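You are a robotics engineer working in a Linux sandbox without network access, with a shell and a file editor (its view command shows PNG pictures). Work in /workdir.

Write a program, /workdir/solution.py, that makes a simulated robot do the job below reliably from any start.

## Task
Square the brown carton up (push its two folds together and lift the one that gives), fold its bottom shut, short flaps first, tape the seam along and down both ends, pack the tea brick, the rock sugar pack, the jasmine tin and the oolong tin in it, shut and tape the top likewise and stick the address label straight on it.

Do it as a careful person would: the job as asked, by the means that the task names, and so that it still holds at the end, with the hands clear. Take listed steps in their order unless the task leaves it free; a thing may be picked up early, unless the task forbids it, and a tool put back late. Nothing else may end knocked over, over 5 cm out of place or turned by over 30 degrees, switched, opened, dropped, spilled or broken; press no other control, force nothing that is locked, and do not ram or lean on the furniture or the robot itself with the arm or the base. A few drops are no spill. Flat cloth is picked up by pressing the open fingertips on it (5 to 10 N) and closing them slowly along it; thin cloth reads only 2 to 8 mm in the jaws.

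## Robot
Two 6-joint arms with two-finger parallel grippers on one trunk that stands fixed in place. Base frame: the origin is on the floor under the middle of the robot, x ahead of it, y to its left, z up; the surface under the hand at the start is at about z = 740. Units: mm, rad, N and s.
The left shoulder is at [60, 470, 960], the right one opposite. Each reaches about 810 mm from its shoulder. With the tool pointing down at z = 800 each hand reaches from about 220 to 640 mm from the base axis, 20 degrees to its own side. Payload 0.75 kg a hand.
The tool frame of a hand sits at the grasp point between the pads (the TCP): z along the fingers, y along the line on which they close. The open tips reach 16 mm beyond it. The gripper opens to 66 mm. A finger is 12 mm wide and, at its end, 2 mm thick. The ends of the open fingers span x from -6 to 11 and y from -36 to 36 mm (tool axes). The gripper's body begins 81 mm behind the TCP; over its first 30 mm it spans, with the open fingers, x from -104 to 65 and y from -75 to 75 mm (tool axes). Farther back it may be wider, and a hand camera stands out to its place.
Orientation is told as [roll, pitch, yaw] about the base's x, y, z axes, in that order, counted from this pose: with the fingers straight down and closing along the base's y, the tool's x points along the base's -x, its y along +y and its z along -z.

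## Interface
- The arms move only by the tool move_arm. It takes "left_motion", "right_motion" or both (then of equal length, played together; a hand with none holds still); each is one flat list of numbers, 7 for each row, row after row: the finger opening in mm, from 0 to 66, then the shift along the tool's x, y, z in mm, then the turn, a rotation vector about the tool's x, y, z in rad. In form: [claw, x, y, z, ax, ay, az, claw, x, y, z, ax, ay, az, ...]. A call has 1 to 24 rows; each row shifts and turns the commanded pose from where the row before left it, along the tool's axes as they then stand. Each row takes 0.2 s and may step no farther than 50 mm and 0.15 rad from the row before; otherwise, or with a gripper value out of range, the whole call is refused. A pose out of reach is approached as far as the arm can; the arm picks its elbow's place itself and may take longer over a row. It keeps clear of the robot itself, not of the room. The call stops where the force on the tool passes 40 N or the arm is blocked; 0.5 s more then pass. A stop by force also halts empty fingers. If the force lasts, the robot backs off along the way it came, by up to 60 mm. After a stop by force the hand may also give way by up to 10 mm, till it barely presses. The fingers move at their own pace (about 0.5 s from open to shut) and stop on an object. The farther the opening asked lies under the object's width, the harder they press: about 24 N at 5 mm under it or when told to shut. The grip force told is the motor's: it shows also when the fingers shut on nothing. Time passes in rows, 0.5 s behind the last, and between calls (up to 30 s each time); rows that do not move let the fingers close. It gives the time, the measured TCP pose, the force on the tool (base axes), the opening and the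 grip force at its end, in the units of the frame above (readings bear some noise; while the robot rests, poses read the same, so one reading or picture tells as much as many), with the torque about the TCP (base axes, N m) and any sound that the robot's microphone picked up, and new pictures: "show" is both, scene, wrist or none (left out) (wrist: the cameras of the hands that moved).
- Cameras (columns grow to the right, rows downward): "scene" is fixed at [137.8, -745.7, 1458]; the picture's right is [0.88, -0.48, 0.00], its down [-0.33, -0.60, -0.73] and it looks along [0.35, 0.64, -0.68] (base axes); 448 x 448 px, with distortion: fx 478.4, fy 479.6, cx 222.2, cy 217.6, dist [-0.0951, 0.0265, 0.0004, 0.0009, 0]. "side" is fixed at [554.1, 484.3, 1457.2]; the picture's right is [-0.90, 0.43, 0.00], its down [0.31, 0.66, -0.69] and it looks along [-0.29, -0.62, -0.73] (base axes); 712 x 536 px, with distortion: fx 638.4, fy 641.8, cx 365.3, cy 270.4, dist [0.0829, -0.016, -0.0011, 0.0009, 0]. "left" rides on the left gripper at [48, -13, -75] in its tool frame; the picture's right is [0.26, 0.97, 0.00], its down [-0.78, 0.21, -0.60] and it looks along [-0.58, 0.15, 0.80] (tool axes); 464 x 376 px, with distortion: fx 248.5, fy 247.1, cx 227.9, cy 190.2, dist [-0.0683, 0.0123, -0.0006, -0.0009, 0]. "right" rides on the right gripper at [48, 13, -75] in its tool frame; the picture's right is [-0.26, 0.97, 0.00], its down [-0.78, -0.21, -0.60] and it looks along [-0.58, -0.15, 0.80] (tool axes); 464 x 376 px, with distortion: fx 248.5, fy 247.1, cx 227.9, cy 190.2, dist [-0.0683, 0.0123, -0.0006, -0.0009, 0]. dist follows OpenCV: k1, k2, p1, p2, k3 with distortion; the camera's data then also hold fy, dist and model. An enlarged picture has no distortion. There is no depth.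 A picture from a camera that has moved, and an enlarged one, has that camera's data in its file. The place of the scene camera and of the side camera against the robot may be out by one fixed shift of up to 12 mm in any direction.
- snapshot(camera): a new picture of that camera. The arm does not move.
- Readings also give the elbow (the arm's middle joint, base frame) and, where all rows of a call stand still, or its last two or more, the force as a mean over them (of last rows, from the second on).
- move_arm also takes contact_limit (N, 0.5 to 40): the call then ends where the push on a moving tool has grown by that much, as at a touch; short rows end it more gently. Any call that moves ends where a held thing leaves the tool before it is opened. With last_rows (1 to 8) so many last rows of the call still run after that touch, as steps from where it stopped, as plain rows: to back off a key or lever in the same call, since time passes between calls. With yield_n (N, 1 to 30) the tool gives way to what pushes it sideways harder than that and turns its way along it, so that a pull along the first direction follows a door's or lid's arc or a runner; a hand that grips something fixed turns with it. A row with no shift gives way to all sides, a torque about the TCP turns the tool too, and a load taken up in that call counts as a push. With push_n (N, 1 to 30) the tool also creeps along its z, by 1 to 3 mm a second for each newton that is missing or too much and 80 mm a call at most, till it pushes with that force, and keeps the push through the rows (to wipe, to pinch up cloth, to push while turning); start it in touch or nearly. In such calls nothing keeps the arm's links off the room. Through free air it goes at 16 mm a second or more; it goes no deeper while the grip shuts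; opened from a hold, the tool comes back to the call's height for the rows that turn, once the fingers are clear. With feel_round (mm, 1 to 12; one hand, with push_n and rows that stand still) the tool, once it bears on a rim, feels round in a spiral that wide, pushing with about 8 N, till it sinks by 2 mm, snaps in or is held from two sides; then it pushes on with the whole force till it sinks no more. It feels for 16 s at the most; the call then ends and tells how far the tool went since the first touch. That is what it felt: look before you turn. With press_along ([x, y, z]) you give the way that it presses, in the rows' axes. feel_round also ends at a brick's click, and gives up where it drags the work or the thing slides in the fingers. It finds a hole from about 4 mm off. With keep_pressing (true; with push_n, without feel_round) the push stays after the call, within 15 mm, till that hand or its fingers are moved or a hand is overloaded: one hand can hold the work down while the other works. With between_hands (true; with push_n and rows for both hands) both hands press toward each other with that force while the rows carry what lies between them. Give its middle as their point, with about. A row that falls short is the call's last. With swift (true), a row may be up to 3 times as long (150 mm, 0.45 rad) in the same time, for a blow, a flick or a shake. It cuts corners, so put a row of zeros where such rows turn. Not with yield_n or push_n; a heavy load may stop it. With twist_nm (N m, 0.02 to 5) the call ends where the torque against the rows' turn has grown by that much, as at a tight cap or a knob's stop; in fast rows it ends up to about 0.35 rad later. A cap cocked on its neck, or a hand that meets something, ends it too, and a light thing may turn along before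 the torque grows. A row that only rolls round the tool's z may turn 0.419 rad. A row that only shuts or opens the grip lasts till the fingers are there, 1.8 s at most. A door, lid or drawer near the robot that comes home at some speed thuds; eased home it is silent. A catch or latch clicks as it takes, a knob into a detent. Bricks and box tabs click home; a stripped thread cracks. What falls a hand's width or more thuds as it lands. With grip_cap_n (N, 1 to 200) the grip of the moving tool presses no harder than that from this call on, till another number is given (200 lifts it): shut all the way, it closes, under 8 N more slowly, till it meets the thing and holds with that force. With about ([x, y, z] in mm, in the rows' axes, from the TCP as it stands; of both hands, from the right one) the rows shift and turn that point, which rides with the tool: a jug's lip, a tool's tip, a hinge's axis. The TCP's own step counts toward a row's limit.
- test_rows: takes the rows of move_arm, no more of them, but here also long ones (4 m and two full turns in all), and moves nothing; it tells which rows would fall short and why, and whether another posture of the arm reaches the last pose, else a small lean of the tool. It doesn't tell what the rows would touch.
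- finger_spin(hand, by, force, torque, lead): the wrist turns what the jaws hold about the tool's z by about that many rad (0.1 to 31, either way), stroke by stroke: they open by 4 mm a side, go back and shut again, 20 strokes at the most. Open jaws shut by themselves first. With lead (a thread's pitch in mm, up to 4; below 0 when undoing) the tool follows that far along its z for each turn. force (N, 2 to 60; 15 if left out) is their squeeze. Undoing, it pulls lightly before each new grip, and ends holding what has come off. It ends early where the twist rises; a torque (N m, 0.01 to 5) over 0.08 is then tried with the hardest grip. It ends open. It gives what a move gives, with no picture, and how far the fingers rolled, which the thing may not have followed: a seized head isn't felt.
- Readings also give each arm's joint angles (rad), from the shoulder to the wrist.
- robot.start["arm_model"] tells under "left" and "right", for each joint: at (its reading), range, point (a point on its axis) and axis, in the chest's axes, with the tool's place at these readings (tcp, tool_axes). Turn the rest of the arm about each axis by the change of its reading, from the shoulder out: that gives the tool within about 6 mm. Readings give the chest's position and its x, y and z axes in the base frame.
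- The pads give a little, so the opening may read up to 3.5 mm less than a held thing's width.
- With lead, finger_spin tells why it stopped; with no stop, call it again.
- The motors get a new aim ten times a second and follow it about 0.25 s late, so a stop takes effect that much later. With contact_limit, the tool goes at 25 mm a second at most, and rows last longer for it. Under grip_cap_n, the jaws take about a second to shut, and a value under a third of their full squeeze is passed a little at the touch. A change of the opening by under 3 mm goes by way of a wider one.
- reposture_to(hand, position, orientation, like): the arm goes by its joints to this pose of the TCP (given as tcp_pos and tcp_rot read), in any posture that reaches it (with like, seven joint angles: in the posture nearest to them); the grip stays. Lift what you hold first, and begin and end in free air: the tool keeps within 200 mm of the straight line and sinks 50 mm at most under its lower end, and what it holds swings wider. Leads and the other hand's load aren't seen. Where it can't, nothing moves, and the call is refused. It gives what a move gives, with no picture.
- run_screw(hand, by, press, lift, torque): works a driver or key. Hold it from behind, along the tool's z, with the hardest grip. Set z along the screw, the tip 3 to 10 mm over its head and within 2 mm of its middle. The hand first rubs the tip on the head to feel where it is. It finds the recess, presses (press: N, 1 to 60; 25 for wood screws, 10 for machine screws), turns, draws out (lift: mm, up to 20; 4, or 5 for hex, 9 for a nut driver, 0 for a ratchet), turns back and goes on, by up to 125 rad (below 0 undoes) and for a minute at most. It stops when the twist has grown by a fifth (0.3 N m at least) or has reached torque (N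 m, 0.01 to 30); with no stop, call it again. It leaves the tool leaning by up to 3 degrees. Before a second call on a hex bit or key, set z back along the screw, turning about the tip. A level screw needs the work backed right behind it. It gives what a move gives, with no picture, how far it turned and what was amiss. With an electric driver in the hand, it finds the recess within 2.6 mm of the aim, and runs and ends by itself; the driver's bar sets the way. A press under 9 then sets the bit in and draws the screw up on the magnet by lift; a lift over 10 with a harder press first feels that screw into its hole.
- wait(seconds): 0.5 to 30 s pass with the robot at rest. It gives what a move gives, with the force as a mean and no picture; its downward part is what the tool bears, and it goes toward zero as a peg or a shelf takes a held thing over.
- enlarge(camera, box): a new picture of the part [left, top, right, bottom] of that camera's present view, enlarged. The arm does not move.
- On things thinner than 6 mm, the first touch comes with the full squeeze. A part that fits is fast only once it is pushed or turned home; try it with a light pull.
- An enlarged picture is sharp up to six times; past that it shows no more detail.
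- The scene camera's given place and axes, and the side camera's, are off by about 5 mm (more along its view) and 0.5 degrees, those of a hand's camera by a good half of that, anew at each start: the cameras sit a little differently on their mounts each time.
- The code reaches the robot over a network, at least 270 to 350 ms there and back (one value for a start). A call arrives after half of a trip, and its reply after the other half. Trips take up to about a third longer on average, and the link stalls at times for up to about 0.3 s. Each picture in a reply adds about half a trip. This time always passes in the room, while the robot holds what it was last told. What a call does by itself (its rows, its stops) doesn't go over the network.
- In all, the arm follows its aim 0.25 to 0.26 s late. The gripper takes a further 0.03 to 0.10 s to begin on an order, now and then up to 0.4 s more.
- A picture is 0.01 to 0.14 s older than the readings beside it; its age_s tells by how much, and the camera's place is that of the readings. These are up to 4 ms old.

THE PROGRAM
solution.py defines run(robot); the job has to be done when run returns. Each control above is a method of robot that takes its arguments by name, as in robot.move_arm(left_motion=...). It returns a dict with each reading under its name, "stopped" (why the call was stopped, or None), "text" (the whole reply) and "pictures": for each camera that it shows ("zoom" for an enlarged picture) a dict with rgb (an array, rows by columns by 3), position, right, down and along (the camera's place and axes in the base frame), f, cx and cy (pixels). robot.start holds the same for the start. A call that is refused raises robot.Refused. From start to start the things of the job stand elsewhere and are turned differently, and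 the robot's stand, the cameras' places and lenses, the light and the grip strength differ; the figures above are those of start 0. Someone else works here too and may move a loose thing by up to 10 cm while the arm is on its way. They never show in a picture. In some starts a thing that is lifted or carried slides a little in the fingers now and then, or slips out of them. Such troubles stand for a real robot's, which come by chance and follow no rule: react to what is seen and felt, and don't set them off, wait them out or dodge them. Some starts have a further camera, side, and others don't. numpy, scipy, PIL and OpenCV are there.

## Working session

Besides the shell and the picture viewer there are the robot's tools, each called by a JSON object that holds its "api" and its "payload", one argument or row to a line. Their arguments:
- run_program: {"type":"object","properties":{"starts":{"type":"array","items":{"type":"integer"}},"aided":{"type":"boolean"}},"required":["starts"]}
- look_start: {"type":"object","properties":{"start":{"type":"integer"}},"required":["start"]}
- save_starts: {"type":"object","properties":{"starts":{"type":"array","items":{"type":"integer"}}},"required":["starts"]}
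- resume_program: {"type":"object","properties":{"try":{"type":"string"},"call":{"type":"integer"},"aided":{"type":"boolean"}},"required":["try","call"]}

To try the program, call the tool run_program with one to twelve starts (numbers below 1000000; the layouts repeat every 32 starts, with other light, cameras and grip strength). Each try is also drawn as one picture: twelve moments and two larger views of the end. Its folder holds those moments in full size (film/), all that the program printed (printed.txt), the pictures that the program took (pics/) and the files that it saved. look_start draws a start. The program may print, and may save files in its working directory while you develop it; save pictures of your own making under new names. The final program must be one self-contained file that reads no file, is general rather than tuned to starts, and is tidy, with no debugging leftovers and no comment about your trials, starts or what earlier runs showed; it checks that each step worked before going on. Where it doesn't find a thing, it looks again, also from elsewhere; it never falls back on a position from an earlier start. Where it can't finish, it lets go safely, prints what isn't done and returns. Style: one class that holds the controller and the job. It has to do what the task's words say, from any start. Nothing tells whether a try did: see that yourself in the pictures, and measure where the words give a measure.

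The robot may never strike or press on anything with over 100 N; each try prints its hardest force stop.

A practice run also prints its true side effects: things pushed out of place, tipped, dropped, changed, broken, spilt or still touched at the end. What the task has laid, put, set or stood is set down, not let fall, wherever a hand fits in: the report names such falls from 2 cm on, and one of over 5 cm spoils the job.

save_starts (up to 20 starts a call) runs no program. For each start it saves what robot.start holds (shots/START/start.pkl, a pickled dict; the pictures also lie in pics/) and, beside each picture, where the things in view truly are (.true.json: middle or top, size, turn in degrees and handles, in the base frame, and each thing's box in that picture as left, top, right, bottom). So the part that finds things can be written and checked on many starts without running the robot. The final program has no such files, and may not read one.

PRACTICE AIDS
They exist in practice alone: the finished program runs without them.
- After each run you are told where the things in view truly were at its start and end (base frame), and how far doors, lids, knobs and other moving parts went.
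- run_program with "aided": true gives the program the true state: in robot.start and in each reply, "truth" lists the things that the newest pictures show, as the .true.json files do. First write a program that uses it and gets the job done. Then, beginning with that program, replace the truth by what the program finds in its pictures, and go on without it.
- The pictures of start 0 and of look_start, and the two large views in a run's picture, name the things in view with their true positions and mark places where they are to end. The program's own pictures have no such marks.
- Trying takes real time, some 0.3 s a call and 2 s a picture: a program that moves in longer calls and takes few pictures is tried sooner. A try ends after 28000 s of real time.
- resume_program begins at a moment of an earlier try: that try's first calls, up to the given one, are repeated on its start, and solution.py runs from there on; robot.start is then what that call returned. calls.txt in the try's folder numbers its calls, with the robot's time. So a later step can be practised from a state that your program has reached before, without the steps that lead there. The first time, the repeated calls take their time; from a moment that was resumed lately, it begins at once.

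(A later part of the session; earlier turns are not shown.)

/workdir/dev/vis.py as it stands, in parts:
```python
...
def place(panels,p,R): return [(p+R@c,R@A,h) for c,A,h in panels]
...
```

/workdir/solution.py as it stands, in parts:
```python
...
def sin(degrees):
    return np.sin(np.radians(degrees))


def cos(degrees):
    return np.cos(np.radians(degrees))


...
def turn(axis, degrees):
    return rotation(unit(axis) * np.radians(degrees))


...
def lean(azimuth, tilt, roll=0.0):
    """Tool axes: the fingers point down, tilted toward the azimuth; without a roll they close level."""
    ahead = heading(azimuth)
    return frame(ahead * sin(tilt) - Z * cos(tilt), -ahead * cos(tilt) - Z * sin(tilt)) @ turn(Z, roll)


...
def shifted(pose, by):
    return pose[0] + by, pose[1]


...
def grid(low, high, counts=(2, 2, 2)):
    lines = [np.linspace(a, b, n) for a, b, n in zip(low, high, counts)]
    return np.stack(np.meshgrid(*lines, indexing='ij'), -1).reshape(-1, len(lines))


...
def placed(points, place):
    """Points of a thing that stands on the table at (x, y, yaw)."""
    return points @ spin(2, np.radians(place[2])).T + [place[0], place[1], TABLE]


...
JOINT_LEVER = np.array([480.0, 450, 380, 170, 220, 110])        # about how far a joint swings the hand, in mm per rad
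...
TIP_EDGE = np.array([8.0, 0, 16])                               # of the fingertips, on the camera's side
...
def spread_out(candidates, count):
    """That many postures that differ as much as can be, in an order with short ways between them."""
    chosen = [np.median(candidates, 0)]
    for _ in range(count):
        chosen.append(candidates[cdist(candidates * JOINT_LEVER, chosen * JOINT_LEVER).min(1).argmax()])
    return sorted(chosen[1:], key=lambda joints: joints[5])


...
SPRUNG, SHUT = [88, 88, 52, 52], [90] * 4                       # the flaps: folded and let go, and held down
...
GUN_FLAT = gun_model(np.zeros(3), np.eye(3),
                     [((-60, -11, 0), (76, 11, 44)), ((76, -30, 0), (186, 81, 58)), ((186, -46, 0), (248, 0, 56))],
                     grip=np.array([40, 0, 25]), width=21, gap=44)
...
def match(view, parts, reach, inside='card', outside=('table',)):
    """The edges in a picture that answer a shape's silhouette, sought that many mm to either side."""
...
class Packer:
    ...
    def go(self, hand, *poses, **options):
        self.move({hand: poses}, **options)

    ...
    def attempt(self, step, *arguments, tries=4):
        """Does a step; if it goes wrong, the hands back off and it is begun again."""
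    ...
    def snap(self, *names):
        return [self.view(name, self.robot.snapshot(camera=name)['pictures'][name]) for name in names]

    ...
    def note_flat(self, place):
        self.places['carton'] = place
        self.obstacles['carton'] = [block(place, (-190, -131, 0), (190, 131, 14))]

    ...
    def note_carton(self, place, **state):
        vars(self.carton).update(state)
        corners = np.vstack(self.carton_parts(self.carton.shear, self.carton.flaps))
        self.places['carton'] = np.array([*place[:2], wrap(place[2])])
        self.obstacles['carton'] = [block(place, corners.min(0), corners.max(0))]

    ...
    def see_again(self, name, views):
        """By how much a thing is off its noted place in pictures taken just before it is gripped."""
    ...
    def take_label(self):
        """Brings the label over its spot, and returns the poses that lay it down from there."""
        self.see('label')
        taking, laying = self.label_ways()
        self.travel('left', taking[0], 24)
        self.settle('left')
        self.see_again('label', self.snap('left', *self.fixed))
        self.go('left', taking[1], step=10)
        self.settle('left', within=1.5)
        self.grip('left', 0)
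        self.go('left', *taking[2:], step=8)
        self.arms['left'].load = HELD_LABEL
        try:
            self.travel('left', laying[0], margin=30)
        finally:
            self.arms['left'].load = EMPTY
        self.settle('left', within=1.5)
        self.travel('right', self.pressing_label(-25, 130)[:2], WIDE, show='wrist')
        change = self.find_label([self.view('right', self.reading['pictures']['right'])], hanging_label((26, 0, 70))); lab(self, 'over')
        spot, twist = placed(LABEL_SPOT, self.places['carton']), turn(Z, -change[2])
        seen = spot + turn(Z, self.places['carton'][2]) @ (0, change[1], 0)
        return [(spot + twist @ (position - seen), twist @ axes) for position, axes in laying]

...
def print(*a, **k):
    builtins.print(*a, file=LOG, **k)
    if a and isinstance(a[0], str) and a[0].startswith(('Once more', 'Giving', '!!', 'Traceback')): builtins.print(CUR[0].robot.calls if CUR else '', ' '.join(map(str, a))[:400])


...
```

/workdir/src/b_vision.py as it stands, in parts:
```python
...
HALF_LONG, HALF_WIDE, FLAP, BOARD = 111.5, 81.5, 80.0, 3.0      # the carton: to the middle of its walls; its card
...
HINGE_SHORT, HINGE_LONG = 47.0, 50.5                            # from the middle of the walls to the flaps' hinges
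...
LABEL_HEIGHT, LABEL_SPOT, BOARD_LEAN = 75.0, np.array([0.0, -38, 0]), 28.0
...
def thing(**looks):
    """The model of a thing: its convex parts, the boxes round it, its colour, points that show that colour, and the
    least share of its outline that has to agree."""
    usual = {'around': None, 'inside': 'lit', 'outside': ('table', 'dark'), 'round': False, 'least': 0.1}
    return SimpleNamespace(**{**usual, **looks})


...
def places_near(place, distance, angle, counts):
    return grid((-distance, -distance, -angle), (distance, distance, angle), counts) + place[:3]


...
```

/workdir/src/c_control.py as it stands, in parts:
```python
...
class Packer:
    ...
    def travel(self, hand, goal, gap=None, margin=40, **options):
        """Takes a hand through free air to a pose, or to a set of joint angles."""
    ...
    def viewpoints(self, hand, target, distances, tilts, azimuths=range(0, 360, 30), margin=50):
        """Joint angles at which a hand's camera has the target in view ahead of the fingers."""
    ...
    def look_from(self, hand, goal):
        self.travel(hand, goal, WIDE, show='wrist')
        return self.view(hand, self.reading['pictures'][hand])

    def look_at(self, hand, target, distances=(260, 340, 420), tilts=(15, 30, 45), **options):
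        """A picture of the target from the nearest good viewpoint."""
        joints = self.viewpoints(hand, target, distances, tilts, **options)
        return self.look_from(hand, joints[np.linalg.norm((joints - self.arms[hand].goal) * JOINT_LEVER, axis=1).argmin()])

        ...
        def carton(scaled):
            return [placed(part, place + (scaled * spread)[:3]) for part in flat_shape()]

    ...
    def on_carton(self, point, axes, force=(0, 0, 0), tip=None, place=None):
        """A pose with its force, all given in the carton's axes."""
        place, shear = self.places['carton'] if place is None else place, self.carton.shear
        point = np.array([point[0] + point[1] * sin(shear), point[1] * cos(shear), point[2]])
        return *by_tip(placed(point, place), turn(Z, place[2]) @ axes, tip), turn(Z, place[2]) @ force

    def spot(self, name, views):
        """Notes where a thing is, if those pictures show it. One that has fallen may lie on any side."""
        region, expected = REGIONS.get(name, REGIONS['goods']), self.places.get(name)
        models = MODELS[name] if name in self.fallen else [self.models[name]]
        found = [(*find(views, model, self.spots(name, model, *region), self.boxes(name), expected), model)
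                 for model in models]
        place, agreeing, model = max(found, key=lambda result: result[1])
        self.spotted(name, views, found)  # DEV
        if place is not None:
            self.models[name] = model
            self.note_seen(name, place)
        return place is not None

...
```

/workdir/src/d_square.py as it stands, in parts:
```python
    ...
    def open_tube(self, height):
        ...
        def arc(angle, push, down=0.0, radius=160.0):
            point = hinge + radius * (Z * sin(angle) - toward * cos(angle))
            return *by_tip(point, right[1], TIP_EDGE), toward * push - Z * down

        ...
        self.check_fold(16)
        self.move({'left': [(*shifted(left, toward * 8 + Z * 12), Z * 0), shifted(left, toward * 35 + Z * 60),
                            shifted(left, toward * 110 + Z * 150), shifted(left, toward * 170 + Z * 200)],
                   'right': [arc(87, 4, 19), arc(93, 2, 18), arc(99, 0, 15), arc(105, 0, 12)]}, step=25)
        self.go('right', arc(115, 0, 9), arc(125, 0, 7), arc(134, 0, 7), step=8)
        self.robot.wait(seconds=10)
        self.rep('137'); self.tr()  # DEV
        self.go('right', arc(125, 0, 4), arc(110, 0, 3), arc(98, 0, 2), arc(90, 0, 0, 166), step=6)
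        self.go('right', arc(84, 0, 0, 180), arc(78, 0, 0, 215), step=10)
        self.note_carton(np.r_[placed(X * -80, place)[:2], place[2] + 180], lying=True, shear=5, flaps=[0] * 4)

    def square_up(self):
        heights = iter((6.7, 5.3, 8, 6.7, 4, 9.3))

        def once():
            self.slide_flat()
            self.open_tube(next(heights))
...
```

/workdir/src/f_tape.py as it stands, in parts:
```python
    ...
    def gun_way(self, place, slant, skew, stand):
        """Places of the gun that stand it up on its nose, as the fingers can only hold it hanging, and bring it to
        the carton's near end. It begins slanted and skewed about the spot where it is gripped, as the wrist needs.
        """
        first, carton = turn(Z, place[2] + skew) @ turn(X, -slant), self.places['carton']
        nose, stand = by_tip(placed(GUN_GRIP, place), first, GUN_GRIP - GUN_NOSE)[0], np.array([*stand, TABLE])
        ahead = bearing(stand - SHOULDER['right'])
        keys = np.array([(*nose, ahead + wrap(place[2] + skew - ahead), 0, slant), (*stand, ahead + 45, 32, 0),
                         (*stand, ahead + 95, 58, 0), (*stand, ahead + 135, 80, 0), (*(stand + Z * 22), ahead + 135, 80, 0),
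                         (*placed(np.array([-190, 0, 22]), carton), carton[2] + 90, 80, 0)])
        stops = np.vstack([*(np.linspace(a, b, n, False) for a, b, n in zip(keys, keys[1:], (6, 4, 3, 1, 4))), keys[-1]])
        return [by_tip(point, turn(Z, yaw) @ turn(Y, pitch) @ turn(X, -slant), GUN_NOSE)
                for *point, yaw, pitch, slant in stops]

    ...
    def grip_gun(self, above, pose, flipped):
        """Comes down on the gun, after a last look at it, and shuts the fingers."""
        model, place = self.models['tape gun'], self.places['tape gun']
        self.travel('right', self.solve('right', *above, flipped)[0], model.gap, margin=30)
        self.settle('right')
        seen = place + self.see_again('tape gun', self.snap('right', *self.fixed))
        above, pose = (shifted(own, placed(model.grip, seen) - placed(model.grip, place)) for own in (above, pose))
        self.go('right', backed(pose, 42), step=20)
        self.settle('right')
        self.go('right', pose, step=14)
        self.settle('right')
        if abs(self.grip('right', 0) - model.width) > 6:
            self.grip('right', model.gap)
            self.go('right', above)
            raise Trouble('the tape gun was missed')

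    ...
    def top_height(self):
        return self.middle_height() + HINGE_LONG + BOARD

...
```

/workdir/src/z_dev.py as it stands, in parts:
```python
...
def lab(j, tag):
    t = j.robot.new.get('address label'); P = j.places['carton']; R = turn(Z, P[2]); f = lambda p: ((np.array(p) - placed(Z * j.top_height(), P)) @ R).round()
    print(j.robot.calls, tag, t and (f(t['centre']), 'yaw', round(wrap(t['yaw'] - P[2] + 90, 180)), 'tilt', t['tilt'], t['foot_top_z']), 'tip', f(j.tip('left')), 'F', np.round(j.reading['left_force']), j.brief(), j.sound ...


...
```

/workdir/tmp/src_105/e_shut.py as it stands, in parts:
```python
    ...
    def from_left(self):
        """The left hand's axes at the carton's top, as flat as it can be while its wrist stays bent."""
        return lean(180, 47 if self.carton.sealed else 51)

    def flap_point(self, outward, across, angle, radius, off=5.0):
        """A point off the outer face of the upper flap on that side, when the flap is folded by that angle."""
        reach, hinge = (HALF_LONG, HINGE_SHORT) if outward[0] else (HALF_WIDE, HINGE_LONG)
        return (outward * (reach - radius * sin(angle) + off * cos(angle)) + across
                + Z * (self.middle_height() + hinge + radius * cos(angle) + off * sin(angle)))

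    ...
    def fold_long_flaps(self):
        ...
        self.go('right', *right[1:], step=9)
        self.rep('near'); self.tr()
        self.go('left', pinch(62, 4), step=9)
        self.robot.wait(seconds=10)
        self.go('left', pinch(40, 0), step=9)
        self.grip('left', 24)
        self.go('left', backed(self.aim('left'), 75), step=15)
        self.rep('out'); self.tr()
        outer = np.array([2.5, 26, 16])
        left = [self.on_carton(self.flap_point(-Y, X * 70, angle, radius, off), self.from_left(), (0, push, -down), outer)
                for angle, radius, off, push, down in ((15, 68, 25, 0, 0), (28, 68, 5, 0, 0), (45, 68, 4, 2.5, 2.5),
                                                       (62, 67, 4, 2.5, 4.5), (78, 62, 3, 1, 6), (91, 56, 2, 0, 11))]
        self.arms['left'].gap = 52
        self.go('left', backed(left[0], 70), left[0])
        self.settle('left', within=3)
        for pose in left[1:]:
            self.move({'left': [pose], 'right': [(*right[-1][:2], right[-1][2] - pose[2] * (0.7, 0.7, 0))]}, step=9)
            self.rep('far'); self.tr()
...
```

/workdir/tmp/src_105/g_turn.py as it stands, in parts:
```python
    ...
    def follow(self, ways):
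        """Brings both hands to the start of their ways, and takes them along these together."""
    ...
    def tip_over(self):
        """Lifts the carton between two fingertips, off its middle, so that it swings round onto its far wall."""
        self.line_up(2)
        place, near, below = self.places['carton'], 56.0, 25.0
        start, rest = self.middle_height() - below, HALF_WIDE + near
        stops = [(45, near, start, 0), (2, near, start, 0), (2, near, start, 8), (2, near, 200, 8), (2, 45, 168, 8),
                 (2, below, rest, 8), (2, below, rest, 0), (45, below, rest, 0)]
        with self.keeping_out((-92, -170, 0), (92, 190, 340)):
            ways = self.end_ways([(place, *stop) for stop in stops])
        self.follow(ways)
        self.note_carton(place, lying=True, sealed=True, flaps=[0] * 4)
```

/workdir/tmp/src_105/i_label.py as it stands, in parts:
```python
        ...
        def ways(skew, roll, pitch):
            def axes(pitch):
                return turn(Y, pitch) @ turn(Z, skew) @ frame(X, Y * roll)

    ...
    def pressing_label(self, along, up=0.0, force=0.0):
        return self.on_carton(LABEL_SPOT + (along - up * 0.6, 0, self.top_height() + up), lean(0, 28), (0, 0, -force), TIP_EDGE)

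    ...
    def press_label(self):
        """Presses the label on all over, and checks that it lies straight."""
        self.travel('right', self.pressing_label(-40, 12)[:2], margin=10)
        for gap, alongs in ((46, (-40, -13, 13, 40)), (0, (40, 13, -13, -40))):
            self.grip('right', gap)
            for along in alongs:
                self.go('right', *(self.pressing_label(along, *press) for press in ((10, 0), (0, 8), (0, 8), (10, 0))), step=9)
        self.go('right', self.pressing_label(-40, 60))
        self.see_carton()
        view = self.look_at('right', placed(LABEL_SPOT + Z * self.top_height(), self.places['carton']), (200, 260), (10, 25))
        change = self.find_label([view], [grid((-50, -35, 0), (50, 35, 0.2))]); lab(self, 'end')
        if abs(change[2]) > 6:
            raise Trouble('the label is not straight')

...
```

```bash
cd /workdir; cat src/z_dev.py
```

```text
# DEV -------------------------------------------------------------------------------------------------------------
import pickle, glob, time, traceback
np.set_printoptions(precision=1, suppress=True, linewidth=200)


TRUE = {'tape gun': 'red tape gun', 'label': 'address label', **{g: g for g in GOODS}}
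WATCH = set(TRUE.values()) | {'brown carton'}
CUR = []


class Proxy:
    def __init__(s, robot):
        s.robot, s.start, s.Refused, s.calls, s.T, s.new = robot, robot.start, robot.Refused, 0, {}, {}
        s.note(robot.start)

    def note(s, r):
        s.new = {t['name']: t for t in r.get('truth', [])} or s.new
        for k, t in s.new.items():
            o = s.T.get(k)
            if o and 'centre' in t and 'centre' in o and k in WATCH:
                d = np.array(t['centre']) - o['centre']
                if np.linalg.norm(d[:2]) > 25 and abs(d[2]) < 4 and t['centre'][2] < 850 and CUR and not any(a.load.name for a in CUR[0].arms.values()):
                    print('   JUMP', s.calls, k, d, round(t['yaw'] - o['yaw']))
        s.T.update(s.new)

    def __getattr__(s, k):
        def f(**a):
            s.calls += 1
            if time.time() > DEADLINE: raise SystemError('out of real time')
            r = getattr(s.robot, k)(**a)
            s.note(r)
            return r
        return f


class Dev(Packer):
    def save(s, tag):
        d = {k: v for k, v in s.__dict__.items() if k not in ("robot", "reading") and not callable(v)}
        pickle.dump((s.robot.calls, d, {k: v for k, v in s.reading.items() if k != 'pictures'}, s.robot.T), open(f'st_{tag}.pkl', 'wb'))
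        print(f'[{tag} call {s.robot.calls} t {s.reading["clock"]:.0f} cpu {time.process_time():.0f}]')

    def load(s, path):
        s.robot.calls, d, s.reading, T = pickle.load(open(path, 'rb'))
        for a in d['arms'].values():
            if not hasattr(a.load, 'weight'): a.load = EMPTY
        d['models'] = {k: min(MODELS[k], key=lambda m: np.abs(m.parts[0] - v.parts[0]).sum() if m.parts[0].shape == v.parts[0].shape else 1e9) for k, v in d['models'].items()}
        s.__dict__.update(d); s.robot.T = {**T, **s.robot.T}

    def tr(s, tag=''):
        T = s.robot.T; c = T.get('brown carton'); e = ''
        if c and not s.carton.lying:
            P = s.places['carton']; d = np.array(c['centre'][:2]) - P[:2]; yaw = P[2] + wrap(c['yaw'] - P[2], 180)
            n = heading(yaw + 90)[:2]; d = d - n * 81.5 * np.sign(d @ n)
            e = 'off(a,y,yaw) %.0f %.0f %.0f z %.0f tilt %.0f' % (d @ heading(P[2])[:2], d @ heading(P[2] + 90)[:2], yaw - P[2], c['centre'][2], c['tilt'])
        print('   ', tag, e or c and (np.array(c['centre']), c['yaw'], c['tilt']), ' '.join(''.join(w[0] for w in k.split()[2:4]).upper() + '=%.0f' % t['now'] for k, t in sorted(T.items()) if 'now' in t and abs(t['now']) > 1.5 and k.split()[2:4] not in (['back', 'wall'], ['right', 'wall'])))

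    def cs(s, tag=''):
        T = s.robot.new; g = lambda n: np.array(T['brown carton' + n]['centre']) if 'brown carton' + n in T else None
        e = None
        for p, q, k in ((' left wall', ' right wall', 0), (' front wall', ' back wall', 0)):
            if g(p) is not None and g(q) is not None: e = ((g(p) + g(q)) / 2)[:2] - s.places['carton'][:2]
        print(s.robot.calls, tag, 'seen', s.seen[1], 'agree %.2f' % s.seen[2], 'true-seen', e); s.tr('   ')

    def rep(s, tag='', *hands):
        print(s.robot.calls, tag, *[f"{h[0]} F{np.round(s.reading[h + '_force'])} lag{(s.pose(h)[0] - s.aim(h)[0]).round()} g{s.opening(h):.0f}" for h in hands or HANDS], [l[-12:] for l in s.reading['text'].split('\n') if 'heard' in l] or '')


def begin(robot, resume=None):
    if resume is None:
        return Dev(Proxy(robot))
    job = Dev.__new__(Dev); job.robot = Proxy(robot)
    job.load(glob.glob(f'/workdir/runs/{resume[0]:03d}_start{resume[1]}/st_{resume[2]}.pkl')[0])
    return job


def guarded(f):
    def run(robot):
        try:
            f(robot)
        except Exception:
            print(traceback.format_exc()); builtins.print(traceback.format_exc()[-400:])
    return run


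def true_gun(s):
    t = s.robot.new.get('red tape gun')
    if not t or s.arms['right'].load.name != 'tape gun': return ''
    o, a = s.carried('right')
    return 'true-held handle', np.array(t['handles'][0]) - (o + a @ [0, 0, 29]), 'centre', np.array(t['centre']) - (o + a @ [93.5, 17, 29]), 'tilt', t['tilt'], round(np.degrees(np.arccos(a[2, 2])))
Dev.true_gun = true_gun


def gun_rep(s, first=0, tag=''):
    P = s.places['carton']; R = turn(Z, P[2]); f = lambda p: (p - placed(Z * s.top_height(), P)) @ R
    a = s.aim('right'); t = s.robot.new.get('red tape gun'); e = ''
    if t:
        h, c = np.array(t['handles'][0]), np.array(t['centre']); A = s.carried('right')[1]
        u, w = unit(A @ [93.5, 17, 0]), unit(c - h); A = rotation(np.cross(u, w)) @ A; d = A[:, 0] @ R
        roller = f(h + A @ [235, -33.5, 0]); C = s.robot.new.get('brown carton')
        if C:
            yaw = P[2] + wrap(C['yaw'] - P[2], 180); n = heading(yaw + 90); o = np.r_[C['centre'][:2], 0]
            o = o - n * 81.5 * np.sign((o - np.r_[P[:2], 0]) @ n)
            roller = (h + A @ [235, -33.5, 0] - o - Z * (TABLE + s.top_height())) @ turn(Z, yaw)
        e = 'TRUE %s phi %.0f dip %.0f' % (roller.round(), np.degrees(np.arctan2(-d[0], d[2])) % 360, np.degrees(np.arcsin(d[1])))
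    print(s.robot.calls, tag, 'aim', f(a[0] + a[1] @ s.arms['right'].load.tip).round(), 'at', f(s.tip('right')).round(), 'F', (s.reading['right_force'] @ R).round(), e, ''.join(w[0] for w in ' '.join(s.sounds[first:]).replace(',', '').split() if w in ('rip', 'snap')).upper(), s.brief())
Dev.gun_rep = gun_rep


def brief(s):
    c = s.robot.new.get('brown carton')
    if not c: return ''
    P = s.places['carton']; d = np.array(c['centre'][:2]) - P[:2]; yaw = P[2] + wrap(c['yaw'] - P[2], 180)
    n = heading(yaw + 90)[:2]; d = d - n * 81.5 * np.sign(d @ n)
    return 'box %.0f %.0f %.0f' % (d @ heading(P[2])[:2], d @ heading(P[2] + 90)[:2], yaw - P[2])
Dev.brief = brief



def true_place(s, name):
    t = s.robot.new.get(name)
    return t and (np.array(t['centre']), t['yaw'], t['tilt'])
Dev.true_place = true_place


def zoom(j, cam, p, half=45):
    v = j.snap(cam)[0]; c = project(v, p).clip(half, v.size - half - 1)
    j.robot.enlarge(camera=cam, box=[int(c[0]-half), int(c[1]-half), int(c[0]+half), int(c[1]+half)])


def lab(j, tag):
    t = j.robot.new.get('address label'); P = j.places['carton']; R = turn(Z, P[2]); f = lambda p: ((np.array(p) - placed(Z * j.top_height(), P)) @ R).round()
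    print(j.robot.calls, tag, t and (f(t['centre']), 'yaw', round(wrap(t['yaw'] - P[2] + 90, 180)), 'tilt', t['tilt'], t['foot_top_z']), 'tip', f(j.tip('left')), 'F', np.round(j.reading['left_force']), j.brief(), j.sounds[-1:] if 'heard' in j.reading['text'] else '')


def quiet(j):
    j.rep = j.tr = j.cs = j.gun_rep = lambda *a: None


import builtins, sys
LOG = open('log.txt', 'w', buffering=1)
def print(*a, **k):
    builtins.print(*a, file=LOG, **k)
    if a and isinstance(a[0], str) and a[0].startswith(('Once more', 'Giving', '!!', 'Traceback')): builtins.print(CUR[0].robot.calls if CUR else '', ' '.join(map(str, a))[:400])


def spotted(s, name, views, found):
    t = s.robot.T.get(TRUE.get(name)); out = []
    for place, agreeing, model in found:
        e = ''
        if place is not None and t:
            ref = np.array(t['handles'][0] if name == 'tape gun' else t['centre'])
            e = 'err %s yaw %.0f tilt %.0f' % ((place[:2] - ref[:2]).round(), wrap(place[2] - t['yaw'], 90 if name == 'label' else 180), t['tilt'])
        out.append('%s %.2f %s' % (None if place is None else place.round(), agreeing, e))
    print(s.robot.calls, 'spot', name, len(views), ' | '.join(out))
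Dev.spotted = spotted


def true_flat(s):
    c = s.robot.T.get('brown carton')
    return np.r_[(np.array(c['centre']) + heading(c['yaw']) * 80)[:2], c['yaw']] if c else np.zeros(3)
Dev.true_flat = true_flat


def job(robot, resume=None, stop=99):
    j = begin(robot, resume); CUR.append(j)
    first = int(resume[2]) + 1 if resume else 0
    for k, (name, step) in enumerate(j.steps()):
        if k < first: continue
        if k > stop: break
        print(f'==== {k} {name}')
        try:
            step()
        except Trouble as t:
            print(f'!! step {k} {name}: {t}', [f.name for f in traceback.extract_tb(t.__traceback__)][2:])
            j.save('fail'); j.snap(*j.cameras)
            return j
        j.save(str(k))
    builtins.print('done', j.robot.calls, 'calls, cpu %.0f' % time.process_time())
    return j

Dev.shots = lambda s: None
```

```bash
cd /workdir; cp -r src tmp/src_107
python3 - <<'E'
import re
def sub(f, a, b):
    s = open('src/' + f).read(); assert s.count(a) == 1, (f, a, s.count(a)); open('src/' + f, 'w').write(s.replace(a, b))
sub('f_tape.py', '''        """Comes down on the gun, after a last look at it, and shuts the fingers."""''',
 '''        """Comes down on the gun and shuts the fingers. A gun that lies flat shows well enough for a last look."""''')
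sub('f_tape.py', '''        seen = place + self.see_again('tape gun', self.snap('right', *self.fixed))
        above, pose = (shifted(own, placed(model.grip, seen) - placed(model.grip, place)) for own in (above, pose))
''', '''        if model is GUN_FLAT:
            seen = place + self.see_again('tape gun', self.snap('right', *self.fixed))
            above, pose = (shifted(own, placed(model.grip, seen) - placed(model.grip, place)) for own in (above, pose))
''')
sub('d_square.py', '''        self.go('right', arc(84, 0, 0, 180), arc(78, 0, 0, 215), step=10)
        self.note_carton(np.r_[placed(X * -80, place)[:2], place[2] + 180], lying=True, shear=5, flaps=[0] * 4)
''', '''        self.go('right', arc(84, 0, 0, 180), arc(78, 0, 0, 215), step=10)
        self.note_carton(np.r_[placed(X * -80, place)[:2], place[2] + 180], lying=True, shear=5, flaps=[0] * 4)
        try:
            self.attempt(self.see_carton, tries=2)
        except Trouble:
            self.note_flat(place)
            raise
''')
sub('g_turn.py', '''        self.follow(ways)
        self.note_carton(place, lying=True, sealed=True, flaps=[0] * 4)
''', '''        self.follow(ways)
        self.note_carton(place, lying=True, sealed=True, flaps=[0] * 4)
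        try:
            self.attempt(self.see_carton, tries=2)
        except Trouble:
            self.note_carton(place, lying=False, sealed=False, flaps=SHUT)
            raise
''')
# mark the remaining dev lines
import glob
for f in sorted(glob.glob('src/[a-y]_*.py')):
    out = []
    for l in open(f).read().split('\n'):
        ind = re.match(r' *', l).group()
        if not l.endswith('# DEV'):
            if re.match(r" *(self\.rep\(|self\.tr\(|self\.cs\(|self\.seen = )", l):
                l += '  # DEV'
            elif '; lab(self' in l:
                k = l.index('; lab(self'); out.append(l[:k]); l = ind + l[k + 2:] + '  # DEV'
        out.append(l)
    open(f, 'w').write('\n'.join(out))
E
cat > build.sh <<'E'
#!/bin/bash
# build.sh [tail.py] : with a tail builds the dev version
cd /workdir
if [ -n "$1" ]; then cat src/[a-x]_*.py src/z_dev.py "$1" > solution.py; echo "DEADLINE = $(( $(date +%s) + 60 * ${2:-50} ))" >> solution.py; else cat src/[a-y]_*.py | grep -v '# DEV$' > solution.py; fi
python3 -c "import ast;ast.parse(open('solution.py').read())"
E
./build.sh; wc solution.py; grep -nE "print\(|self\.(rep|tr|cs|seen|left_room|shots|spotted|gun_rep|true_)\b|lab\(|calls" solution.py; awk 'length>120{print FILENAME":"NR": "length}' solution.py | wc -l; for f in src/[a-y]_*.py; do grep -nv '# DEV$' $f | awk -v f=$f '{n=index($0,":"); if (length($0)-n>120) print f":"$0}'; done; python3 -m pyflakes solution.py; python3 -m pycodestyle --version
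```

```text
  2313  14693 123320 solution.py
1014:                print(f'Once more, as {trouble}.')
1915:                print('Once more, as the tape broke off.')
2182:                print(f'The {name} was set into the carton, but does not show there, nor on the table.')
2307:                print(f'Giving up, as {trouble}. Not done: {", ".join(name for name, _ in steps[k:])}.')
2309:        print('The carton is packed, taped and labelled.')
25
src/b_vision.py:48:    return np.array([p for p in grid((-1, -1, 0), (1, 1, 0), (5, 5, 1)) if abs(p).max() == 1]) * (half_x, half_y, 0) + Z * z
src/b_vision.py:87:    return thing(parts=[origin + part @ axes.T for part in parts], boxes=boxes, colour='red', points=origin + red @ axes.T,
src/b_vision.py:125:                        [((-60, -15, 0), (76, 15, 70)), ((76, -29, 0), (185, 29, 130)), ((185, -29, 90), (232, 29, 162))],
src/b_vision.py:131:                            [((-60, -11, 0), (60, 11, 40)), ((56, -81, 0), (186, 30, 62)), ((186, -20, 0), (248, 46, 68))],
src/b_vision.py:147:REGIONS = {'tape gun': ((200, -900), (720, -20)), 'board': ((520, -600), (840, 100)), 'goods': ((200, -400), (720, 440))}
src/b_vision.py:373:    places = grid((280, -480, -180), (560, -40, -6), (15, 23, 30)) if near is None else places_near(near, 110, 40, [12] * 3)
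src/b_vision.py:390:    """Seeks a thing at those places and fits its outline at the likeliest: its place or None, and how well that agrees."""
src/c_control.py:105:        """Sends an arm to its goal by its joints. Unlike rows, which are steps, this sets the robot's command outright."""
src/c_control.py:231:        """For each list of poses, the least of its clearance and of what is left of the arm's reach and joint travel."""
src/c_control.py:244:        """The poses that make gives for the choices with enough room, or else the most; earlier choices are preferred."""
src/c_control.py:409:        return self.look_from(hand, joints[np.linalg.norm((joints - self.arms[hand].goal) * JOINT_LEVER, axis=1).argmin()])
src/c_control.py:517:        return [fit(views, shape, np.r_[place, shear, flaps], (20, 20, 8, 5, 6, 6, 6, 6), outside=('table', 'white', 'dark'))
src/d_square.py:173:        """Takes the carton by its far long flap, the upper one while it lies, and stands it square at the work place."""
src/d_square.py:183:                point = turn(X, -tilt) @ (along - HALF_WIDE * sin(shear), -HALF_WIDE * cos(shear), HINGE_LONG + FLAP - 15)
src/e_shut.py:23:        for angle, off, push, down in ((0, 28, 0, 0), (0, 5, 0, 0), (25, 4, 2, 2), (50, 4, 2, 4), (75, 3, 1, 5), (100, 2, 0, 5)):
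src/e_shut.py:26:            right.append(self.on_carton(self.flap_point(-X, Y * (6 + angle / 8), angle, 62, off), upright, (push, 0, -down), finger))
src/e_shut.py:58:        right = [self.on_carton(self.flap_point(Y, X * 5, angle, radius, off), lean(-90, 47 if self.carton.sealed else 55), (0, -push, -down))
src/e_shut.py:72:        left = [self.on_carton(self.flap_point(-Y, X * 70, angle, radius, off), self.from_left(), (0, push, -down), outer)
src/f_tape.py:12:                         (*stand, ahead + 95, 58, 0), (*stand, ahead + 135, 80, 0), (*(stand + Z * 22), ahead + 135, 80, 0),
src/f_tape.py:14:        stops = np.vstack([*(np.linspace(a, b, n, False) for a, b, n in zip(keys, keys[1:], (6, 4, 3, 1, 4))), keys[-1]])
src/f_tape.py:141:        return self.choose('right', plan, np.arange(0, 14, 0.7), (0, 6, 12), GUN_STANDS, enough=3, least=-6, flipped=True,
src/h_pack.py:176:        for joints in spread_out(self.viewpoints('right', placed(Z * 25, place), (320, 370, 420), (0, 8), margin=35), 2):
src/i_label.py:43:        return self.on_carton(LABEL_SPOT + (along - up * 0.6, 0, self.top_height() + up), lean(0, 28), (0, 0, -force), TIP_EDGE)
src/i_label.py:91:                self.go('right', *(self.pressing_label(along, *press) for press in ((10, 0), (0, 8), (0, 8), (10, 0))), step=9)
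src/i_label.py:94:        view = self.look_at('right', placed(LABEL_SPOT + Z * self.top_height(), self.places['carton']), (200, 260), (10, 25))
python3.13: No module named pyflakes
python3.13: No module named pycodestyle
```

```bash
cd /workdir
python3 - <<'E'
def sub(f, a, b):
    s = open('src/' + f).read(); assert s.count(a) == 1, (f, a, s.count(a)); open('src/' + f, 'w').write(s.replace(a, b))
f='b_vision.py'
sub(f, '''    return np.array([p for p in grid((-1, -1, 0), (1, 1, 0), (5, 5, 1)) if abs(p).max() == 1]) * (half_x, half_y, 0) + Z * z''',
'''    square = grid((-1, -1, 0), (1, 1, 0), (5, 5, 1))
    return square[np.abs(square).max(1) == 1] * (half_x, half_y, 0) + Z * z''')
sub(f, '''    return thing(parts=[origin + part @ axes.T for part in parts], boxes=boxes, colour='red', points=origin + red @ axes.T,
                 yaws=range(0, 360, 15), outside=('table',), tip=np.array([235.0, -33.5, 29]),
                 middle=np.array([115.0, 10, 26]), weight=4.0, least=0.27, edgewise=edgewise, **grasp)''',
'''    return thing(parts=[origin + part @ axes.T for part in parts], points=origin + red @ axes.T, boxes=boxes,
                 colour='red', yaws=range(0, 360, 15), outside=('table',), tip=np.array([235.0, -33.5, 29]),
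                 middle=np.array([115.0, 10, 26]), weight=4.0, least=0.27, edgewise=edgewise, **grasp)''')
sub(f, '''((76, -29, 0), (185, 29, 130)), ((185, -29, 90), (232, 29, 162))],''', '''((76, -29, 0), (185, 29, 130)),
                         ((185, -29, 90), (232, 29, 162))],''')
sub(f, '''((56, -81, 0), (186, 30, 62)), ((186, -20, 0), (248, 46, 68))],''', '''((56, -81, 0), (186, 30, 62)),
                             ((186, -20, 0), (248, 46, 68))],''')
sub(f, '''(840, 100)), 'goods': ''', '''(840, 100)),
           'goods': ''')
sub(f, '''    places = grid((280, -480, -180), (560, -40, -6), (15, 23, 30)) if near is None else places_near(near, 110, 40, [12] * 3)''',
'''    anywhere = grid((280, -480, -180), (560, -40, -6), (15, 23, 30))
    places = anywhere if near is None else places_near(near, 110, 40, [12] * 3)''')
sub(f, 'Seeks a thing at those places and fits its outline at the likeliest: its place or None, and how well that agrees.',
 'Seeks a thing at those places and fits its outline at the likeliest: its place or None, and the agreement.')
f='c_control.py'
sub(f, "Sends an arm to its goal by its joints. Unlike rows, which are steps, this sets the robot's command outright.",
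 "Sends an arm to its goal by its joints. Unlike rows, which are steps, this sets the command outright.")
sub(f, "For each list of poses, the least of its clearance and of what is left of the arm's reach and joint travel.",
 "For each list of poses, the least of its clearance and of what is left of reach and joint travel.")
sub(f, "The poses that make gives for the choices with enough room, or else the most; earlier choices are preferred.",
 "The poses that make gives for the first of the choices with enough room, or else for that with the most.")
sub(f, '''        return self.look_from(hand, joints[np.linalg.norm((joints - self.arms[hand].goal) * JOINT_LEVER, axis=1).argmin()])''',
'''        ways = np.linalg.norm((joints - self.arms[hand].goal) * JOINT_LEVER, axis=1)
        return self.look_from(hand, joints[ways.argmin()])''')
sub(f, '''(20, 20, 8, 5, 6, 6, 6, 6), outside=('table', 'white', 'dark'))
                for place in (known, sought)]''', '''(20, 20, 8, 5, 6, 6, 6, 6),
                    outside=('table', 'white', 'dark')) for place in (known, sought)]''')
f='d_square.py'
sub(f, "Takes the carton by its far long flap, the upper one while it lies, and stands it square at the work place.",
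 "Takes the carton by its far long flap (the upper one while it lies) and stands it at the work place.")
sub(f, '''                point = turn(X, -tilt) @ (along - HALF_WIDE * sin(shear), -HALF_WIDE * cos(shear), HINGE_LONG + FLAP - 15)
''', '''                pinched = along - HALF_WIDE * sin(shear), -HALF_WIDE * cos(shear), HINGE_LONG + FLAP - 15
                point = turn(X, -tilt) @ pinched
''')
f='e_shut.py'
sub(f, '''(50, 4, 2, 4), (75, 3, 1, 5), (100, 2, 0, 5)):''', '''(50, 4, 2, 4), (75, 3, 1, 5),
                                       (100, 2, 0, 5)):''')
sub(f, '''angle, 62, off), upright, (push, 0, -down), finger))''', '''angle, 62, off), upright,
                                        (push, 0, -down), finger))''')
sub(f, '''        right = [self.on_carton(self.flap_point(Y, X * 5, angle, radius, off), lean(-90, 47 if self.carton.sealed else 55), (0, -push, -down))''',
'''        from_near = lean(-90, 47 if self.carton.sealed else 55)
        right = [self.on_carton(self.flap_point(Y, X * 5, angle, radius, off), from_near, (0, -push, -down))''')
sub(f, '''        outer = np.array([2.5, 26, 16])
        left = [self.on_carton(self.flap_point(-Y, X * 70, angle, radius, off), self.from_left(), (0, push, -down), outer)''',
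'''        outer, from_left = np.array([2.5, 26, 16]), self.from_left()
        left = [self.on_carton(self.flap_point(-Y, X * 70, angle, radius, off), from_left, (0, push, -down), outer)''')
f='f_tape.py'
sub(f, '''(*stand, ahead + 135, 80, 0), (*(stand + Z * 22), ahead + 135, 80, 0),
''', '''(*stand, ahead + 135, 80, 0),
                         (*(stand + Z * 22), ahead + 135, 80, 0),
''')
sub(f, '''        stops = np.vstack([*(np.linspace(a, b, n, False) for a, b, n in zip(keys, keys[1:], (6, 4, 3, 1, 4))), keys[-1]])
''', '''        legs = [np.linspace(a, b, count, False) for a, b, count in zip(keys, keys[1:], (6, 4, 3, 1, 4))]
''')
sub(f, '''for *point, yaw, pitch, slant in stops]''', '''for *point, yaw, pitch, slant in np.vstack([*legs, keys[-1]])]''')
sub(f, '''enough=3, least=-6, flipped=True,
                           gap=GUN_FLAT.gap''', '''enough=3, least=-6,
                           flipped=True, gap=GUN_FLAT.gap''')
f='h_pack.py'
sub(f, '''        for joints in spread_out(self.viewpoints('right', placed(Z * 25, place), (320, 370, 420), (0, 8), margin=35), 2):
''', '''        viewpoints = self.viewpoints('right', placed(Z * 25, place), (320, 370, 420), (0, 8), margin=35)
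        for joints in spread_out(viewpoints, 2):
''')
f='i_label.py'
sub(f, '''        return self.on_carton(LABEL_SPOT + (along - up * 0.6, 0, self.top_height() + up), lean(0, 28), (0, 0, -force), TIP_EDGE)''',
'''        point = LABEL_SPOT + (along - up * 0.6, 0, self.top_height() + up)
        return self.on_carton(point, lean(0, 28), Z * -force, TIP_EDGE)''')
sub(f, '''                self.go('right', *(self.pressing_label(along, *press) for press in ((10, 0), (0, 8), (0, 8), (10, 0))), step=9)''',
'''                over, on = self.pressing_label(along, 10), self.pressing_label(along, 0, 8)
                self.go('right', over, on, on, over, step=9)''')
sub(f, '''        view = self.look_at('right', placed(LABEL_SPOT + Z * self.top_height(), self.places['carton']), (200, 260), (10, 25))''',
'''        spot = placed(LABEL_SPOT + Z * self.top_height(), self.places['carton'])
        view = self.look_at('right', spot, (200, 260), (10, 25))''')
E
./build.sh; awk 'length>120{print NR": "$0}' solution.py
cat > dev/lint.py <<'E'
import ast,re,sys,builtins,symtable
s=open('solution.py').read(); t=ast.parse(s)
defs=[n.name for n in ast.walk(t) if isinstance(n,(ast.FunctionDef,ast.ClassDef))]
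glob=set()
for n in t.body:
    if isinstance(n,ast.Assign): glob|={m.id for x in n.targets for m in ast.walk(x) if isinstance(m,ast.Name)}
    if isinstance(n,(ast.Import,ast.ImportFrom)): glob|={a.asname or a.name for a in n.names}
    if isinstance(n,(ast.FunctionDef,ast.ClassDef)): glob.add(n.name)
for d in set(defs)|glob:
    if len(re.findall(r'\b'+d+r'\b',s))<2: print('unused',d)
def walk(st):
    for y in st.get_symbols():
        if y.is_global() and y.is_referenced() and y.get_name() not in glob and not hasattr(builtins,y.get_name()): print('undefined',st.get_name(),y.get_name())
    for c in st.get_children(): walk(c)
walk(symtable.symtable(s,'s','exec'))
for f in ast.walk(t):
    if isinstance(f,ast.FunctionDef):
        st={m.id for m in ast.walk(f) if isinstance(m,ast.Name) and isinstance(m.ctx,ast.Store)}|{a.arg for a in f.args.args}
        ld={m.id for m in ast.walk(f) if isinstance(m,ast.Name) and isinstance(m.ctx,ast.Load)}
        if st-ld-{'_','self'}: print('unused local',f.name,st-ld-{'_','self'})
attrs={m.attr for m in ast.walk(t) if isinstance(m,ast.Attribute) and isinstance(m.value,ast.Name) and m.value.id=='self' and isinstance(m.ctx,ast.Load)}
stored={m.attr for m in ast.walk(t) if isinstance(m,ast.Attribute) and isinstance(m.value,ast.Name) and m.value.id=='self' and isinstance(m.ctx,ast.Store)}
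print('unknown attrs',attrs-stored-set(defs),'never read',stored-attrs)
E
python3 dev/lint.py; python3 -c "import solution"
```

```text
unused __init__
undefined top y
undefined top hand
undefined top side
undefined top k
undefined top name
unused local spot {'agreeing'}
unknown attrs set() never read set()
```

```bash
cd /workdir; sed -i 's/place, agreeing, model = max(found/place, _, model = max(found/' src/c_control.py; ./build.sh; python3 dev/lint.py | grep -v "undefined top"; cp solution.py tmp/final_108.py
```

```text
unused __init__
unknown attrs set() never read set()
```

{"api": "run_program", "payload": {
  "starts": [88,89,91,93,94,67,69,71,73,92,65,86]
}}

```text
start 88: the program ran to its end; ended at 1908 s after 867 calls; force stops 0; side effects: none; picture: runs/108_start88/film.png
truly, at the start (base frame, mm): brown carton middle [420.0, -140.0, 742.0], turned -90.0 degrees; tea brick middle [396.0, 197.0, 753.0], turned 73.0 degrees; brown carton inside top [375.0, -140.0, 823.0], turned -90.0 degrees; rock sugar pack middle [494.0, 205.0, 758.0], turned -15.0 degrees; jasmine tin middle [389.0, 49.0, 760.0], turned -88.0 degrees; oolong tin middle [299.0, 152.0, 760.0], turned -45.0 degrees; address label middle [583.0, 110.0, 815.0], turned -90.0 degrees; brown carton left bottom flap middle [333.0, -110.0, 748.0], turned to 0.0 degrees (shut 90.0, open 0.0); brown carton front bottom flap middle [329.0, -140.0, 742.0], turned to 0.0 degrees (shut 90.0, open 0.0); brown carton left wall middle [420.0, -110.0, 748.0], turned to 2.0 degrees (shut 90.0, open 0.0); brown carton back bottom flap middle [329.0, -300.0, 751.0], turned to 0.0 degrees (shut 90.0, open 0.0); brown carton left top flap middle [507.0, -110.0, 748.0],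 turned to 0.0 degrees (shut 90.0, open 0.0); brown carton back wall middle [420.0, -300.0, 751.0], turned to 178.0 degrees (shut 90.0, open 0.0); brown carton front top flap middle [511.0, -140.0, 742.0], turned to 0.0 degrees (shut 90.0, open 0.0); label feeder middle [616.0, 110.0, 777.0], turned -90.0 degrees; brown carton back top flap middle [511.0, -300.0, 751.0], turned to 0.0 degrees (shut 90.0, open 0.0)
truly, at the end (base frame, mm): brown carton middle [482.0, -182.0, 792.0], turned -69.0 degrees; address label middle [441.0, -201.0, 845.0], turned -160.0 degrees; brown carton back top flap middle [368.0, -227.0, 843.0], turned to 89.8 degrees (shut 90.0, open 0.0); brown carton right top flap middle [431.0, -279.0, 839.0], turned to 89.8 degrees (shut 90.0, open 0.0); brown carton back wall middle [330.0, -242.0, 792.0], turned to 90.5 degrees (shut 90.0, open 0.0); brown carton right wall middle [445.0, -317.0, 792.0], turned to 89.5 degrees (shut 90.0, open 0.0); brown carton front top flap middle [444.0, -197.0, 843.0], turned to 90.1 degrees (shut 90.0, open 0.0); brown carton left top flap middle [381.0, -145.0, 839.0], turned to 89.8 degrees (shut 90.0, open 0.0); red tape gun middle [449.0, -545.0, 769.0], turned 8.0 degrees; brown carton left wall middle [366.0, -107.0, 792.0], turned to 89.5 degrees (shut 90.0, open 0.0); label feeder middle [616.0, 110.0, 777.0], turned -90.0 degrees
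truly, parts that move: brown carton left bottom flap turns from 90 (shut) to 0 (open) degrees: 0 at the start, 0 to 112.1 on the way, 89.7 at the end; brown carton front bottom flap turns from 90 (shut) to 0 (open) degrees: 0 at the start, -0.2 to 90.3 on the way, 90 at the end; brown carton left wall turns from 90 (shut) to 0 (open) degrees: 2 at the start, 2 to 135 on the way, 89.5 at the end; brown carton back bottom flap turns from 90 (shut) to 0 (open) degrees: 0 at the start, -3.2 to 90.3 on the way, 90 at the end; brown carton left top flap turns from 90 (shut) to 0 (open) degrees: 0 at the start, 0 to 115.8 on the way, 89.8 at the end; brown carton back wall turns from 90 (shut) to 0 (open) degrees: 178 at the start, 45 to 178 on the way, 90.5 at the end; brown carton front top flap turns from 90 (shut) to 0 (open) degrees: 0 at the start, -3 to 90.3 on the way, 90.1 at the end; brown carton back top flap turns from 90 (shut) to 0 (open) degrees: 0 at the start, -1.2 to 90.3 on the way, 89.8 at the end
Once more, as the tea brick has been moved.
Once more, as the arm stopped: stopped in row 4 (right hand): the held thing left the tool; the commanded pose is now the measured one.
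Once more, as the arm stopped: stopped in row 8 (right hand): the held thing left the tool; the commanded pose is now the measured one.
Once more, as the tape does not take on the wall.
The carton is packed, taped and labelled.

start 89: the program ran to its end; ended at 1440 s after 685 calls; force stops 0; side effects: none; picture: runs/108_start89/film.png
truly, at the start (base frame, mm): tea brick middle [423.0, 93.0, 753.0], turned -69.0 degrees; brown carton inside top [458.0, -109.0, 823.0], turned -97.0 degrees; rock sugar pack middle [516.0, 278.0, 758.0], turned 150.0 degrees; jasmine tin middle [324.0, 138.0, 760.0], turned 127.0 degrees; oolong tin middle [421.0, 251.0, 760.0], turned -16.0 degrees; address label middle [584.0, 128.0, 815.0], turned -92.0 degrees; brown carton front bottom flap middle [411.0, -103.0, 742.0], turned to 0.0 degrees (shut 90.0, open 0.0); brown carton left bottom flap middle [419.0, -74.0, 748.0], turned to 0.0 degrees (shut 90.0, open 0.0); brown carton back bottom flap middle [391.0, -262.0, 751.0], turned to 0.0 degrees (shut 90.0, open 0.0); brown carton right bottom flap middle [391.0, -292.0, 745.0], turned to -0.0 degrees (shut 90.0, open 0.0); brown carton left wall middle [506.0, -85.0, 748.0], turned to 2.0 degrees (shut 90.0, open 0.0); brown carton back wall middle [481.0, -274.0, 751.0], turned to 178.0 degrees (shut 90.0, open 0.0); brown carton right wall middle [477.0, -304.0, 745.0], turned to 2.0 degrees (shut 90.0, open 0.0); brown carton left top flap middle [593.0, -97.0, 748.0], turned to 0.0 degrees (shut 90.0, open 0.0); brown carton front top flap middle [593.0, -127.0, 742.0], turned to 0.0 degrees (shut 90.0, open 0.0); brown carton back top flap middle [572.0, -285.0, 751.0], turned to 0.0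 degrees (shut 90.0, open 0.0)
truly, at the end (base frame, mm): brown carton middle [486.0, -181.0, 792.0], turned -71.0 degrees; address label middle [438.0, -197.0, 845.0], turned -163.0 degrees; brown carton right top flap middle [432.0, -275.0, 839.0], turned to 89.9 degrees (shut 90.0, open 0.0); brown carton back top flap middle [370.0, -221.0, 843.0], turned to 89.9 degrees (shut 90.0, open 0.0); brown carton back wall middle [331.0, -234.0, 792.0], turned to 90.1 degrees (shut 90.0, open 0.0); brown carton right wall middle [444.0, -314.0, 792.0], turned to 89.9 degrees (shut 90.0, open 0.0); brown carton front top flap middle [448.0, -194.0, 843.0], turned to 90.2 degrees (shut 90.0, open 0.0); brown carton left top flap middle [386.0, -140.0, 839.0], turned to 89.9 degrees (shut 90.0, open 0.0); brown carton left wall middle [373.0, -102.0, 792.0], turned to 89.9 degrees (shut 90.0, open 0.0); red tape gun middle [494.0, -527.0, 769.0], turned 6.0 degrees; label feeder middle [617.0, 127.0, 777.0], turned -92.0 degrees
truly, parts that move: brown carton front bottom flap turns from 90 (shut) to 0 (open) degrees: 0 at the start, -2.8 to 90.3 on the way, 90 at the end; brown carton left bottom flap turns from 90 (shut) to 0 (open) degrees: 0 at the start, 0 to 117 on the way, 89.7 at the end; brown carton back bottom flap turns from 90 (shut) to 0 (open) degrees: 0 at the start, -2.9 to 90.3 on the way, 90 at the end; brown carton right bottom flap turns from 90 (shut) to 0 (open) degrees: -0 at the start, -0 to 108.2 on the way, 89.7 at the end; brown carton left wall turns from 90 (shut) to 0 (open) degrees: 2 at the start, 2 to 135 on the way, 89.9 at the end; brown carton back wall turns from 90 (shut) to 0 (open) degrees: 178 at the start, 45 to 178 on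 the way, 90.1 at the end; brown carton right wall turns from 90 (shut) to 0 (open) degrees: 2 at the start, 2 to 135 on the way, 89.9 at the end; brown carton left top flap turns from 90 (shut) to 0 (open) degrees: 0 at the start, 0 to 117.6 on the way, 89.9 at the end
The carton is packed, taped and labelled.

start 91: the program ran to its end; ended at 1607 s after 772 calls; force stops 0; side effects: none; picture: runs/108_start91/film.png
truly, at the start (base frame, mm): brown carton middle [400.0, -176.0, 742.0], turned -86.0 degrees; tea brick middle [331.0, 211.0, 753.0], turned 110.0 degrees; brown carton inside top [355.0, -178.0, 823.0], turned -86.0 degrees; rock sugar pack middle [478.0, 180.0, 758.0], turned 1.0 degrees; jasmine tin middle [336.0, 20.0, 760.0], turned -75.0 degrees; oolong tin middle [429.0, 63.0, 760.0], turned -124.0 degrees; address label middle [610.0, 133.0, 815.0], turned -95.0 degrees; brown carton left bottom flap middle [311.0, -151.0, 748.0], turned to 0.0 degrees (shut 90.0, open 0.0); brown carton front bottom flap middle [309.0, -181.0, 742.0], turned to 0.0 degrees (shut 90.0, open 0.0); brown carton left wall middle [398.0, -146.0, 748.0], turned to 2.0 degrees (shut 90.0, open 0.0); brown carton left top flap middle [485.0, -140.0, 748.0], turned to 0.0 degrees (shut 90.0, open 0.0); brown carton front top flap middle [491.0, -170.0, 742.0], turned to 0.0 degrees (shut 90.0, open 0.0); brown carton back bottom flap middle [319.0, -341.0, 751.0], turned to 0.0 degrees (shut 90.0, open 0.0); brown carton back wall middle [410.0, -335.0, 751.0], turned to 178.0 degrees (shut 90.0, open 0.0); brown carton right bottom flap middle [325.0, -371.0, 745.0], turned to -0.0 degrees (shut 90.0, open 0.0); brown carton right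 wall middle [412.0, -365.0, 745.0], turned to 2.0 degrees (shut 90.0, open 0.0)
truly, at the end (base frame, mm): brown carton middle [372.0, -232.0, 792.0], turned -118.0 degrees; address label middle [610.0, 133.0, 815.0], turned -95.0 degrees; brown carton right top flap middle [266.0, -256.0, 839.0], turned to 89.8 degrees (shut 90.0, open 0.0); brown carton right wall middle [247.0, -292.0, 792.0], turned to 89.9 degrees (shut 90.0, open 0.0); brown carton front top flap middle [336.0, -213.0, 843.0], turned to 90.1 degrees (shut 90.0, open 0.0); brown carton back top flap middle [263.0, -174.0, 843.0], turned to 90.0 degrees (shut 90.0, open 0.0); brown carton left top flap middle [333.0, -131.0, 839.0], turned to 89.8 degrees (shut 90.0, open 0.0); brown carton back wall middle [228.0, -155.0, 792.0], turned to 90.1 degrees (shut 90.0, open 0.0); brown carton left wall middle [352.0, -95.0, 792.0], turned to 89.9 degrees (shut 90.0, open 0.0); red tape gun middle [434.0, -588.0, 769.0], turned 1.0 degrees
truly, parts that move: brown carton left bottom flap turns from 90 (shut) to 0 (open) degrees: 0 at the start, 0 to 119.1 on the way, 89.7 at the end; brown carton front bottom flap turns from 90 (shut) to 0 (open) degrees: 0 at the start, -0.1 to 90.3 on the way, 90 at the end; brown carton left wall turns from 90 (shut) to 0 (open) degrees: 2 at the start, 2 to 135 on the way, 89.9 at the end; brown carton left top flap turns from 90 (shut) to 0 (open) degrees: 0 at the start, 0 to 118.8 on the way, 89.8 at the end; brown carton front top flap turns from 90 (shut) to 0 (open) degrees: 0 at the start, -2.1 to 90.3 on the way, 90.1 at the end; brown carton back bottom flap turns from 90 (shut) to 0 (open) degrees: 0 at the start, -3 to 90.3 on the way, 90 at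 the end; brown carton back wall turns from 90 (shut) to 0 (open) degrees: 178 at the start, 45 to 178 on the way, 90.1 at the end; brown carton right bottom flap turns from 90 (shut) to 0 (open) degrees: -0 at the start, -0 to 106.1 on the way, 89.7 at the end
Once more, as the jasmine tin was missed.
Once more, as the arm stopped: stopped in row 4 (right hand): the held thing left the tool; the commanded pose is now the measured one.
Once more, as the right hand has no room.
Once more, as the right hand has no room.
Once more, as the right hand has no room.
Once more, as the tape gun is not in the hand.
Once more, as the carton does not look as it should.
Once more, as the carton does not look as it should.
Once more, as the carton does not look as it should.
Giving up, as the carton does not look as it should. Not done: taping the top, sticking the label on, clearing the hands away.

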